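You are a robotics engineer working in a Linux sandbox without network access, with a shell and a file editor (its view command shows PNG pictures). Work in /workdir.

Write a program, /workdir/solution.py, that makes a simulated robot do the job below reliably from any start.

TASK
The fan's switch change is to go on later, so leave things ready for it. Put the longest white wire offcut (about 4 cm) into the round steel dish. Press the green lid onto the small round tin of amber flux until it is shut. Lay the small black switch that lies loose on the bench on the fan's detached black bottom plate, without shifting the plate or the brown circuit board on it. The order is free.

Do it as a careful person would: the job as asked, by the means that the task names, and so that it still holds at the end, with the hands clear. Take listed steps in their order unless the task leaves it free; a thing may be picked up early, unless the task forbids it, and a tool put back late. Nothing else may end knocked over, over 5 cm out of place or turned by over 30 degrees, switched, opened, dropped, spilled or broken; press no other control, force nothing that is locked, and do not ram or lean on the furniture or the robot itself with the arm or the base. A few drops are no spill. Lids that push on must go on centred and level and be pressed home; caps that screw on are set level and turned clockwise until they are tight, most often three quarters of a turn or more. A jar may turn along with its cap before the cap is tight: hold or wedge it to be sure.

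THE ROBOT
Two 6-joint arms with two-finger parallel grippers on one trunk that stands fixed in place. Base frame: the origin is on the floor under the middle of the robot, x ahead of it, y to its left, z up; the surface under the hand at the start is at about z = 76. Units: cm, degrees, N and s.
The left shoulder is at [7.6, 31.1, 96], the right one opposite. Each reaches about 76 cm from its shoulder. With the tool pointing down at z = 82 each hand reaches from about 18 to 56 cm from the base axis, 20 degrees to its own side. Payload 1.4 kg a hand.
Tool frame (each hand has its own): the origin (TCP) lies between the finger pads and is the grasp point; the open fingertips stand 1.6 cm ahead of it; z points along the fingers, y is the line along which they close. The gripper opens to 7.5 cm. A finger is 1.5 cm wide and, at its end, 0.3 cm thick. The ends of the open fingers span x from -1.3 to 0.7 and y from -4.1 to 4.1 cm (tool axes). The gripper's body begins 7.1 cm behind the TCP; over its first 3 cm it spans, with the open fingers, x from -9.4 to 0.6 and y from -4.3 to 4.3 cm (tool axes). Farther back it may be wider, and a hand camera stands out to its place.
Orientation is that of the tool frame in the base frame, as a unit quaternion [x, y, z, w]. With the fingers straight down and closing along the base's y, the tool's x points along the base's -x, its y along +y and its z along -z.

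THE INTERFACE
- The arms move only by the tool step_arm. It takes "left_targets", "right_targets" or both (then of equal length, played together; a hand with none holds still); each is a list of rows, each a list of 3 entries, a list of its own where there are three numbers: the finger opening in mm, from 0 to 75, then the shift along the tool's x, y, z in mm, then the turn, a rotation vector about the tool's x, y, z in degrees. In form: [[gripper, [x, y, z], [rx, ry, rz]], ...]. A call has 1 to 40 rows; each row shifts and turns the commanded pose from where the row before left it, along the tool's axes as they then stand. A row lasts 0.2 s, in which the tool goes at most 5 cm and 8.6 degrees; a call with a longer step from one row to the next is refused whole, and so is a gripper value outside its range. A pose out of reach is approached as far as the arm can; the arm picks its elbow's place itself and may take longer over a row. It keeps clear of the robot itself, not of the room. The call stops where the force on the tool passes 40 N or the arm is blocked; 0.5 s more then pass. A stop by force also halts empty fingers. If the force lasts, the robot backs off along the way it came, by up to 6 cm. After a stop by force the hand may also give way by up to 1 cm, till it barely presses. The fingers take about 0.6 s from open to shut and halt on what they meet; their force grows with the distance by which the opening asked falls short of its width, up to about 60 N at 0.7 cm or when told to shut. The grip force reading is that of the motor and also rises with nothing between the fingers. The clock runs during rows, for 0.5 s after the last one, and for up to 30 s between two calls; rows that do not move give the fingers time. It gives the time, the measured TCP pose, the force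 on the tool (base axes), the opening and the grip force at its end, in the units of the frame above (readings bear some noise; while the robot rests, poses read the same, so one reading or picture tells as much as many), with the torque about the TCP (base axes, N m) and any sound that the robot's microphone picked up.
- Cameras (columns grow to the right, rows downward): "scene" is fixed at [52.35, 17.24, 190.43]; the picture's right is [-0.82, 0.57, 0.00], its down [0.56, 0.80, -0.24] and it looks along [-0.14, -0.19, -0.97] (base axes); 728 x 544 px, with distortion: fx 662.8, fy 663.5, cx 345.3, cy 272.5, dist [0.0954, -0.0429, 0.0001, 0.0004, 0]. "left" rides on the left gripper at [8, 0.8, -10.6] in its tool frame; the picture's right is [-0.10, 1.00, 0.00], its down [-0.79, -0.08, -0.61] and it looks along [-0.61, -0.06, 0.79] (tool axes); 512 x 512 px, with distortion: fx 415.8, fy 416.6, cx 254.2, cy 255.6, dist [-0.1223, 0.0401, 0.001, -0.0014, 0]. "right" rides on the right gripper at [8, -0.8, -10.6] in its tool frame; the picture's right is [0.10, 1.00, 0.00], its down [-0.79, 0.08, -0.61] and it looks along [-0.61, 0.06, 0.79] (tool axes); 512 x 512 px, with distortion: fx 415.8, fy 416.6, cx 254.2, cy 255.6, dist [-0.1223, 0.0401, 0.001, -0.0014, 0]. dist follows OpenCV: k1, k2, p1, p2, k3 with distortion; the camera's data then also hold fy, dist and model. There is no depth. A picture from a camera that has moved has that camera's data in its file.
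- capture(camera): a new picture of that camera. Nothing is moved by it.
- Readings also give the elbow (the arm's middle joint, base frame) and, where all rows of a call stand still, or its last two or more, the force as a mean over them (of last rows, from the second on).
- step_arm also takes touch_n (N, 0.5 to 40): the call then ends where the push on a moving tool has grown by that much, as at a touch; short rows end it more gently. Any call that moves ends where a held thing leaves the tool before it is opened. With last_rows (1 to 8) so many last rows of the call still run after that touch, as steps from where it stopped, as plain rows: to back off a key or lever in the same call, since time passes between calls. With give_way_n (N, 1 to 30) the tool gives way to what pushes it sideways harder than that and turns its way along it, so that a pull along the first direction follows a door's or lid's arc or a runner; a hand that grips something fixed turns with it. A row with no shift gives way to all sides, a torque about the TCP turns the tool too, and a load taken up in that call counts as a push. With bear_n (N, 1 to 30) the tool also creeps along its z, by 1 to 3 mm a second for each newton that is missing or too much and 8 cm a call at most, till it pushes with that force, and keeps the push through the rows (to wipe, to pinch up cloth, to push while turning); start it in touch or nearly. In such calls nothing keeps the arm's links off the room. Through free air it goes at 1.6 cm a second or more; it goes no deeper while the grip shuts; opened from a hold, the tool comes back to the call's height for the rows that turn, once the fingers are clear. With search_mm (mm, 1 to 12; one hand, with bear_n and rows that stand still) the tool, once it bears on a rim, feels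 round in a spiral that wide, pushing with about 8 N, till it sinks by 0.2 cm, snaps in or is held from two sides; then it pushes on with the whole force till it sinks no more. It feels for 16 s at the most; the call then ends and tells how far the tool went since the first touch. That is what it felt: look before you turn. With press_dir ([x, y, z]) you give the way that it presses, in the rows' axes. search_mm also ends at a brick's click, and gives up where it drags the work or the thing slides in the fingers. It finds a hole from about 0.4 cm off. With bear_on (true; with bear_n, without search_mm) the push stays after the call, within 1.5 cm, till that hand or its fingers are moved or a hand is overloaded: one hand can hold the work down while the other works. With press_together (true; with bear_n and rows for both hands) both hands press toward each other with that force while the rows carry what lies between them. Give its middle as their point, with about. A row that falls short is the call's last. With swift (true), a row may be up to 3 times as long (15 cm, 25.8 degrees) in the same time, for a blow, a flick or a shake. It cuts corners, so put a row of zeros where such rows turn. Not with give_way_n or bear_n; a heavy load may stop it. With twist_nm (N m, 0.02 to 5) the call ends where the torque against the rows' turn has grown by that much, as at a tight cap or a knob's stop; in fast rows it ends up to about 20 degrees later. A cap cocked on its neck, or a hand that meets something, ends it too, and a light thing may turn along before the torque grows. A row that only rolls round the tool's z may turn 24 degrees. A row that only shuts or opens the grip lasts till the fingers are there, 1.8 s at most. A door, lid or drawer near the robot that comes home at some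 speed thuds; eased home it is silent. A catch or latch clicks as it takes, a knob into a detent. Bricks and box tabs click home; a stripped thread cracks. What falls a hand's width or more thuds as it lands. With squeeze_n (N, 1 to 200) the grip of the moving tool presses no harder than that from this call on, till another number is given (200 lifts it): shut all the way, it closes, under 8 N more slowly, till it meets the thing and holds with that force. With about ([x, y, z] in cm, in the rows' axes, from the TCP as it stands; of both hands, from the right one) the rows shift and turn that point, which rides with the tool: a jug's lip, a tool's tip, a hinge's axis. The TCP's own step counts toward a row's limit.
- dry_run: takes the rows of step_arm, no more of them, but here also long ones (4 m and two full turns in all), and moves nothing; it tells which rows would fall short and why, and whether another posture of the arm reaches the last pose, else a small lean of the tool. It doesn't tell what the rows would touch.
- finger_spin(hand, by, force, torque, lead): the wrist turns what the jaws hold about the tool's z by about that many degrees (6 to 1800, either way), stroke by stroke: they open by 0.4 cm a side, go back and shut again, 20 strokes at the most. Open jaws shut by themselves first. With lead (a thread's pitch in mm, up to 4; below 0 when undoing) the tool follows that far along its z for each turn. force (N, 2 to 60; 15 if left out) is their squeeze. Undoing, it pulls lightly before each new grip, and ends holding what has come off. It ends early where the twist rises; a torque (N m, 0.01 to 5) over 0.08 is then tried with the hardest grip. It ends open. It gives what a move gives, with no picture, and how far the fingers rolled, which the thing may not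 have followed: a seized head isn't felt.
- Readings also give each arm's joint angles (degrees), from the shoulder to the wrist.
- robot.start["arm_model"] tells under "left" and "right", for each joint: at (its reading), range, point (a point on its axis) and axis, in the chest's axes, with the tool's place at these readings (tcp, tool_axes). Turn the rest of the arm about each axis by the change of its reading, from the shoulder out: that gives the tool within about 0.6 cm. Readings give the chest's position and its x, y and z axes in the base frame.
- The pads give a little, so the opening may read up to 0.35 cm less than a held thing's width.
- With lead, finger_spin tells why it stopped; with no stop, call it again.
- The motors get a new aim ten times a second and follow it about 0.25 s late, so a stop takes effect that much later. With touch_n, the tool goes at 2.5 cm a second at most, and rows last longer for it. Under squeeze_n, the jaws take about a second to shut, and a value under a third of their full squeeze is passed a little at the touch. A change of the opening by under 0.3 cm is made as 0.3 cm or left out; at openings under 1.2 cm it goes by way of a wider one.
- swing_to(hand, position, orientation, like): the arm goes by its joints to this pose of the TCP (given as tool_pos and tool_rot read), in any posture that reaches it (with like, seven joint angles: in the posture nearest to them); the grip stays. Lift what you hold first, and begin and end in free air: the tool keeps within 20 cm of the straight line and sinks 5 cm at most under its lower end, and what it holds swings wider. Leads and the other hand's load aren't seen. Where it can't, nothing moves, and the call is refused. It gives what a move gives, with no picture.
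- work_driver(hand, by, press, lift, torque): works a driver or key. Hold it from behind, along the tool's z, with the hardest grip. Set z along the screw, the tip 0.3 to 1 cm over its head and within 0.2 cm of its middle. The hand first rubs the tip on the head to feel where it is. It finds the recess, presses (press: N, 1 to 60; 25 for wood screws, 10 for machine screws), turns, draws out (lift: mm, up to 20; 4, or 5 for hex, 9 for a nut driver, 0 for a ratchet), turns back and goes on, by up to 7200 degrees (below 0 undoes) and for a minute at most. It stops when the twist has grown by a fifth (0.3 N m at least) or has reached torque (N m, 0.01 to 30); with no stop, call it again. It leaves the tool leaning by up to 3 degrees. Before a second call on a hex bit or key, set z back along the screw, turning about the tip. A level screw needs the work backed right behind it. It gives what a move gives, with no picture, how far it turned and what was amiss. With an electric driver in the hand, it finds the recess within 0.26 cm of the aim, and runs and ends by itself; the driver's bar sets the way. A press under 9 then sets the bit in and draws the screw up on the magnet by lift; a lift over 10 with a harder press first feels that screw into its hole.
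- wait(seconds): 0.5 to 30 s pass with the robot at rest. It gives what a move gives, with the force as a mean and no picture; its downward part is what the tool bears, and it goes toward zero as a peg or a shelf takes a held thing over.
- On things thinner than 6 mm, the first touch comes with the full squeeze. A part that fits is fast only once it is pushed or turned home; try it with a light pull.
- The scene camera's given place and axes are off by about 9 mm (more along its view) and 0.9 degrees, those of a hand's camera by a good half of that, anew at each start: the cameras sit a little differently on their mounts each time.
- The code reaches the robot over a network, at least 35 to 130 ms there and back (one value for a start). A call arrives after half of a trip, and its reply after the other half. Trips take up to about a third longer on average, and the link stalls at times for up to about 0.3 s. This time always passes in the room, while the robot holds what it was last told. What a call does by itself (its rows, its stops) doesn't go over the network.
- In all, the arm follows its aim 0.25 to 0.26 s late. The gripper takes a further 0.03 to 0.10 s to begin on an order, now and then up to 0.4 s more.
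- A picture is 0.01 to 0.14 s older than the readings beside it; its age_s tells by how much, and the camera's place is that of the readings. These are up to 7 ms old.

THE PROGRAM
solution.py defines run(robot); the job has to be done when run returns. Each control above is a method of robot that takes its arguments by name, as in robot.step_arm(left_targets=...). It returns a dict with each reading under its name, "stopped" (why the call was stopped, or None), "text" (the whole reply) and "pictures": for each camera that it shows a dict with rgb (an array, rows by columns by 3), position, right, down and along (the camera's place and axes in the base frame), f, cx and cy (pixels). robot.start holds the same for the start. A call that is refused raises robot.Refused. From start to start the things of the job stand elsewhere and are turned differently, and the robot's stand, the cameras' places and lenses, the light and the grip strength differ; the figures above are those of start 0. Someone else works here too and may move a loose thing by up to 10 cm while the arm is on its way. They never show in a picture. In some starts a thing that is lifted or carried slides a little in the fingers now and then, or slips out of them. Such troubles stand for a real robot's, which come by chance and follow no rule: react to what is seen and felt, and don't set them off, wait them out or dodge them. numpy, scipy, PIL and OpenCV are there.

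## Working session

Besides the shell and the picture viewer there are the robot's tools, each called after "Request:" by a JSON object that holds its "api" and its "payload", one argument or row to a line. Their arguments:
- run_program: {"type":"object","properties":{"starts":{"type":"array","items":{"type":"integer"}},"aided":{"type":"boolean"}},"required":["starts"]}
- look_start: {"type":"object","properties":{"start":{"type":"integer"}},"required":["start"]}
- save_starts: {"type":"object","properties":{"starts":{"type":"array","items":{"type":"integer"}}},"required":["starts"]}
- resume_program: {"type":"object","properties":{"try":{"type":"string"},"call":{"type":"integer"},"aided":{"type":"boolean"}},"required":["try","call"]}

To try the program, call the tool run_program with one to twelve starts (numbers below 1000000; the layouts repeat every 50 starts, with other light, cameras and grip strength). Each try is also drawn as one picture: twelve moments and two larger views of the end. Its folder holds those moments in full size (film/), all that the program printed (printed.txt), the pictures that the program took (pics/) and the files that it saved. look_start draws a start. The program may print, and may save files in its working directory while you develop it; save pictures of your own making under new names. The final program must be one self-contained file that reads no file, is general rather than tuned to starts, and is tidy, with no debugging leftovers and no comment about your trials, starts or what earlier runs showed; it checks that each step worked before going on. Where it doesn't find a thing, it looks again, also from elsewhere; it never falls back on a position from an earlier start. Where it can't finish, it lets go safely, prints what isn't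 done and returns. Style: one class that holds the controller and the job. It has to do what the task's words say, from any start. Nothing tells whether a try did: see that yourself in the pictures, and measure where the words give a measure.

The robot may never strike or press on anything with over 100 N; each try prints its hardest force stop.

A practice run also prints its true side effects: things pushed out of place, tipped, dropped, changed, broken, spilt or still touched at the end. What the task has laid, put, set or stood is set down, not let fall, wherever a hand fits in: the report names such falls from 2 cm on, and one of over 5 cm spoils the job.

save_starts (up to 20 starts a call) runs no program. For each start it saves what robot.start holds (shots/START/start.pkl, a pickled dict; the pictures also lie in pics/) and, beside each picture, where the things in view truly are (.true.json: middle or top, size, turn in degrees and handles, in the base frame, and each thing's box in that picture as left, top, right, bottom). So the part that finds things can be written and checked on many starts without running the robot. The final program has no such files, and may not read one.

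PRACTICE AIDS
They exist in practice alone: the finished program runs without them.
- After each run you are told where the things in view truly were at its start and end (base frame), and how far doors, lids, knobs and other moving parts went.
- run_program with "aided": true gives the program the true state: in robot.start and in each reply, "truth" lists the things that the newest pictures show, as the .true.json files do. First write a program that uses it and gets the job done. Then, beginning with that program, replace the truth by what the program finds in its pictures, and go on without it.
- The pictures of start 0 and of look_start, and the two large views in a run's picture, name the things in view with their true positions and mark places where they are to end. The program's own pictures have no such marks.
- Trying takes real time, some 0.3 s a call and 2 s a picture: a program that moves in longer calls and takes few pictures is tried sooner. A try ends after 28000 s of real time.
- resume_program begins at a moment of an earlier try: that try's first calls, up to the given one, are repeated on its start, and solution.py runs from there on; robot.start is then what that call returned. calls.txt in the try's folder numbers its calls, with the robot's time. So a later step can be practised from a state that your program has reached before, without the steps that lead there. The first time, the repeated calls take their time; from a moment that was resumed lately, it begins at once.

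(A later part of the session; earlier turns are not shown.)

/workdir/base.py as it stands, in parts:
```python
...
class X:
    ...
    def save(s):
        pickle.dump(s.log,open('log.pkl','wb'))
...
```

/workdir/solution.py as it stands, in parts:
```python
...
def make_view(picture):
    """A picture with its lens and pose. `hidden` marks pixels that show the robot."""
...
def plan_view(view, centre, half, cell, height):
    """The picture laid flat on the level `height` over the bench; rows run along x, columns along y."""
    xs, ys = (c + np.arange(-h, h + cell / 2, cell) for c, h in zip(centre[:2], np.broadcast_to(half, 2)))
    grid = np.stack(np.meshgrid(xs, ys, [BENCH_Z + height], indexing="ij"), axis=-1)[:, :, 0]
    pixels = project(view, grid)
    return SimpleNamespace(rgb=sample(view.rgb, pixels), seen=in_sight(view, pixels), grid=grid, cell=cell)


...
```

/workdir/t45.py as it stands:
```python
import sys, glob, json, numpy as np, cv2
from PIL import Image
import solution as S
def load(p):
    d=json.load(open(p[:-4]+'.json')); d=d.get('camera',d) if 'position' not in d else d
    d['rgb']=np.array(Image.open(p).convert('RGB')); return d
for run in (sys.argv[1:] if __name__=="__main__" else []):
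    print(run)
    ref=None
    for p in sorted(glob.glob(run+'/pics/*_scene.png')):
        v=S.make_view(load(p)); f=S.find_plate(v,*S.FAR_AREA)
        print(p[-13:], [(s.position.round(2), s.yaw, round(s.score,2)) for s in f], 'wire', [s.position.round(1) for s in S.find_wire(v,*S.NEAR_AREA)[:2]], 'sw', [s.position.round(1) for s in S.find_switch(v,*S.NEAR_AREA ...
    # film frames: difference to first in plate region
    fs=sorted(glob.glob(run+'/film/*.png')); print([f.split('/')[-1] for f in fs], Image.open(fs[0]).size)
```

View /workdir/runs/044_start4042/film.png

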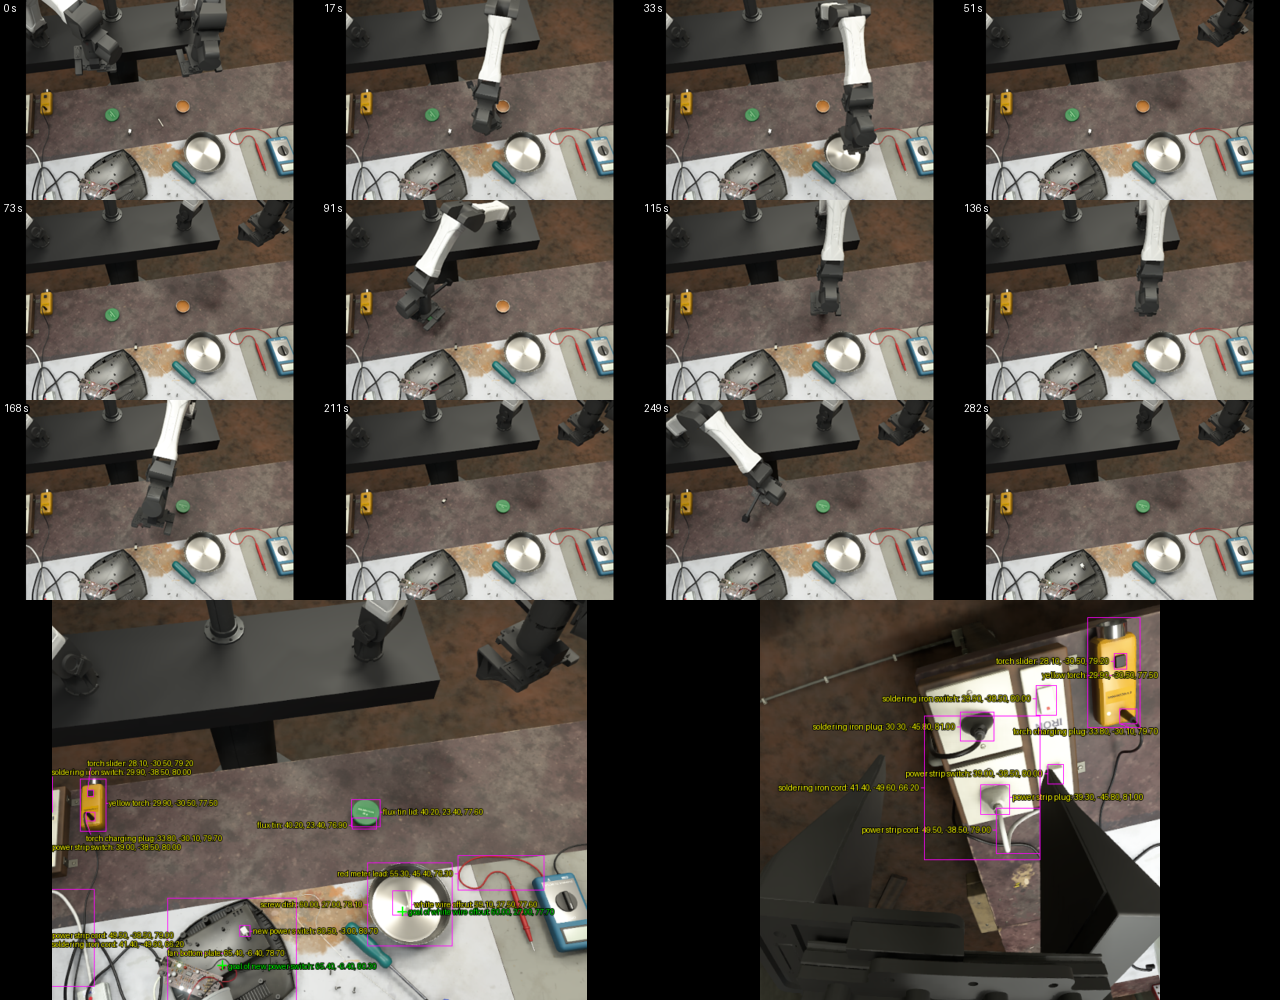

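View /workdir/runs/044_start4048/film.png

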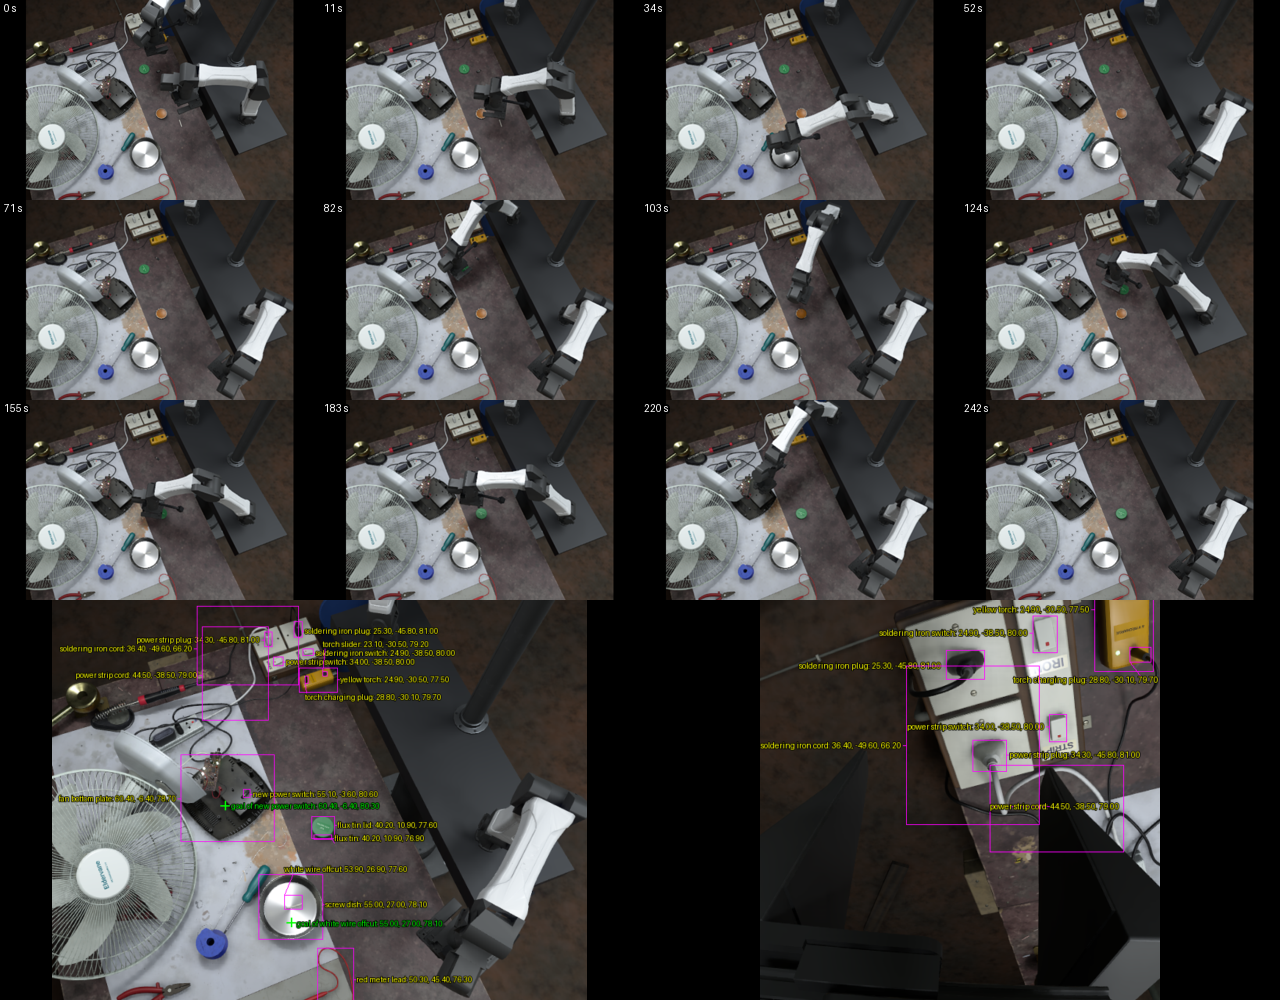

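```bash
cd /workdir && cp solution.py final_v8.py && python3 t46.py 'runs/044*'; ls runs/044_start4042; head -30 runs/044_start4042/calls.txt; for d in runs/044*; do echo $d $(ls $d/pics | grep -c 'scene.png') ; done
```

```text
runs/044_start4049 (0.05, -0.0, 0.93)
10 runs
calls.txt
film
film.png
pics
printed.txt
solution.py
1 2.4 s step_arm
2 5.9 s step_arm
3 6.0 s capture
4 10.9 s step_arm
5 11.8 s step_arm
6 11.9 s capture
7 14.4 s step_arm
8 14.4 s capture
9 15.5 s step_arm
10 15.6 s capture
11 16.6 s step_arm
12 16.6 s capture
13 17.5 s step_arm
14 18.2 s step_arm
15 19.0 s step_arm
16 19.8 s step_arm
17 20.5 s step_arm
18 21.3 s step_arm
19 22.1 s step_arm
20 22.8 s step_arm
21 23.6 s step_arm
22 24.4 s step_arm
23 25.2 s step_arm
24 26.3 s step_arm
25 28.1 s step_arm
26 29.4 s step_arm
27 32.0 s step_arm
28 32.1 s capture
29 33.1 s step_arm
30 33.9 s step_arm
runs/044_start4040 6
runs/044_start4041 5
runs/044_start4042 6
runs/044_start4043 5
runs/044_start4044 6
runs/044_start4045 6
runs/044_start4046 6
runs/044_start4047 6
runs/044_start4048 6
runs/044_start4049 5
```

```bash
cd /workdir && cat t46.py; for d in runs/044*; do echo $d: $(ls $d/pics | grep png | sed 's/.png//; s/_scene/S/; s/_left/l/; s/_right/r/' | tr '\n' ' '); done
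```

```text
import sys, glob, json, numpy as np, cv2
from PIL import Image
import solution as S
from t45 import load
def shift(run):
    ps=sorted(glob.glob(run+'/pics/*_scene.png'))
    if len(ps)<3: return None
    a,b=S.make_view(load(ps[1])),S.make_view(load(ps[-1]))
    f=S.find_plate(a,*S.FAR_AREA)
    if not f: return None
    c=f[0].position
    pa,pb=(S.plan_view(v,c,11,0.1,2.0) for v in (a,b))
    ga,gb=(cv2.GaussianBlur(np.log(p.rgb.mean(2)+20).astype(np.float32),(0,0),1.5) for p in (pa,pb))
    loc=(pa.grid-c)@S.turn(np.radians(f[0].yaw)*S.UP)
    m=((np.abs(loc[...,:2]).max(-1)<10.3)&(np.hypot(loc[...,0],loc[...,1])<12.6)&(loc[...,1]>-2)&pa.seen&(np.hypot(loc[...,0]+3.5,loc[...,1]-4.6)>2.8)).astype(np.uint8)
    try: cc,W=cv2.findTransformECC(ga,gb,np.eye(2,3,dtype=np.float32),cv2.MOTION_EUCLIDEAN,(3,100,1e-6),m,1)
    except Exception as e: return 'fail'
    mid=np.array([110,110,1.]); d=(W@mid-mid[:2])*0.1
    return round(float(np.hypot(*d)),2), round(float(np.degrees(np.arcsin(W[1,0]))),1), round(cc,2)
if __name__=='__main__':
    n=0
    for run in sorted(glob.glob(sys.argv[1])):
        r=shift(run)
        if r is None: continue
        n+=1
        if r=='fail' or r[0]>0.04 or abs(r[1])>0.25: print(run,r)
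    print(n,'runs')
runs/044_start4040: 000l 000r 000S 004S 008l 011l 013l 015l 034l 055l 059S 063r 066r 070S 074l 076l 078l 081l 102l 106l 109l 113l 131l 152S 155r 158r 160r 162r 181r 199r 203S
runs/044_start4041: 000l 000r 000S 004S 008l 010l 012l 015l 033l 054l 058S 062r 065r 067r 069r 091r 110r 114S 118l 120l 122l 124l 145l 148l 151l 153l 170l 198S
runs/044_start4042: 000l 000r 000S 004S 008l 010l 012l 014l 033l 053l 057S 061r 064r 066r 070S 074l 076l 078l 080l 102l 105l 108l 114l 134l 161S 164r 171l 173l 175l 177l 218r 221r 223r 225r 239r 241r 261r 278r 282S
runs/044_start4043: 000l 000r 000S 004S 008l 010l 012l 014l 033l 054l 058S 062r 065r 067r 069r 090r 110r 114S 118l 120l 122l 124l 143l 146l 150l 152l 170l 198S
runs/044_start4044: 000l 000r 000S 004S 008l 010l 012l 014l 035l 056l 060S 064r 067r 069r 073S 077r 079r 081r 084r 104r 107r 110r 114r 130r 167S 170r 173r 175r 177r 198r 218r 222S
runs/044_start4045: 000l 000r 000S 004S 008l 010l 013l 015l 033l 054l 058S 062r 065r 067r 071S 075l 077l 079l 082l 103l 106l 109l 111l 131l 162S 165r 168r 170r 172r 195r 213r 217S
runs/044_start4046: 000l 000r 000S 004S 008l 010l 012l 016S 020r 023r 025r 027r 052r 071r 075S 079l 082l 084l 086l 104l 107l 110l 112l 130l 157S 160l 163l 165l 167l 189l 204l 208S
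runs/044_start4047: 000l 000r 000S 004S 008l 010l 013l 015l 034l 054l 058S 062r 065r 067r 071S 075l 077l 079l 081l 102l 106l 110l 112l 130l 163S 166r 169r 171r 173r 196r 216r 220S
runs/044_start4048: 000l 000r 000S 004S 008l 010l 012l 015l 033l 052l 056S 060r 063r 065r 069S 073r 075r 077r 079r 120l 122l 124l 126l 146l 149l 153l 157l 176l 206S 209r 212r 214r 216r 236r 253r 256S
runs/044_start4049: 000l 000r 000S 004S 008l 010l 012l 014l 035l 056l 060S 064r 067r 069r 071r 096r 116r 120S 123r 126r 128r 130r 149r 155r 159r 163r 182r 213S
```

```bash
cd /workdir && cat > t80.py <<'EOF'
import numpy as np, cv2
from PIL import Image
import solution as S
from t45 import load
cases={4040:(59,70),4042:(57,70),4044:(60,73),4045:(58,71),4046:(4,16),4047:(58,71),4048:(56,69)}
tiles=[]
for s,(a,b) in cases.items():
    pair=[]
    for k in (a,b):
        v=S.make_view(load(f'runs/044_start{s}/pics/{k:03d}_scene.png'))
        p=S.plan_view(v,np.array([42.,0]),(20,30),0.16,0.6)
        im=np.clip(p.rgb*1.25,0,255).astype(np.uint8)[::-1,::-1].copy()
        cv2.putText(im,f'{s} #{k}',(4,16),0,0.5,(255,255,0),1)
        pair.append(im)
    tiles.append(np.hstack(pair))
tiles.append(np.zeros_like(tiles[0]))
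Image.fromarray(np.vstack([np.hstack(tiles[i:i+2]) for i in range(0,8,2)])).save('retries_044.png')
EOF
python3 t80.py
```

```text
(no output)
```

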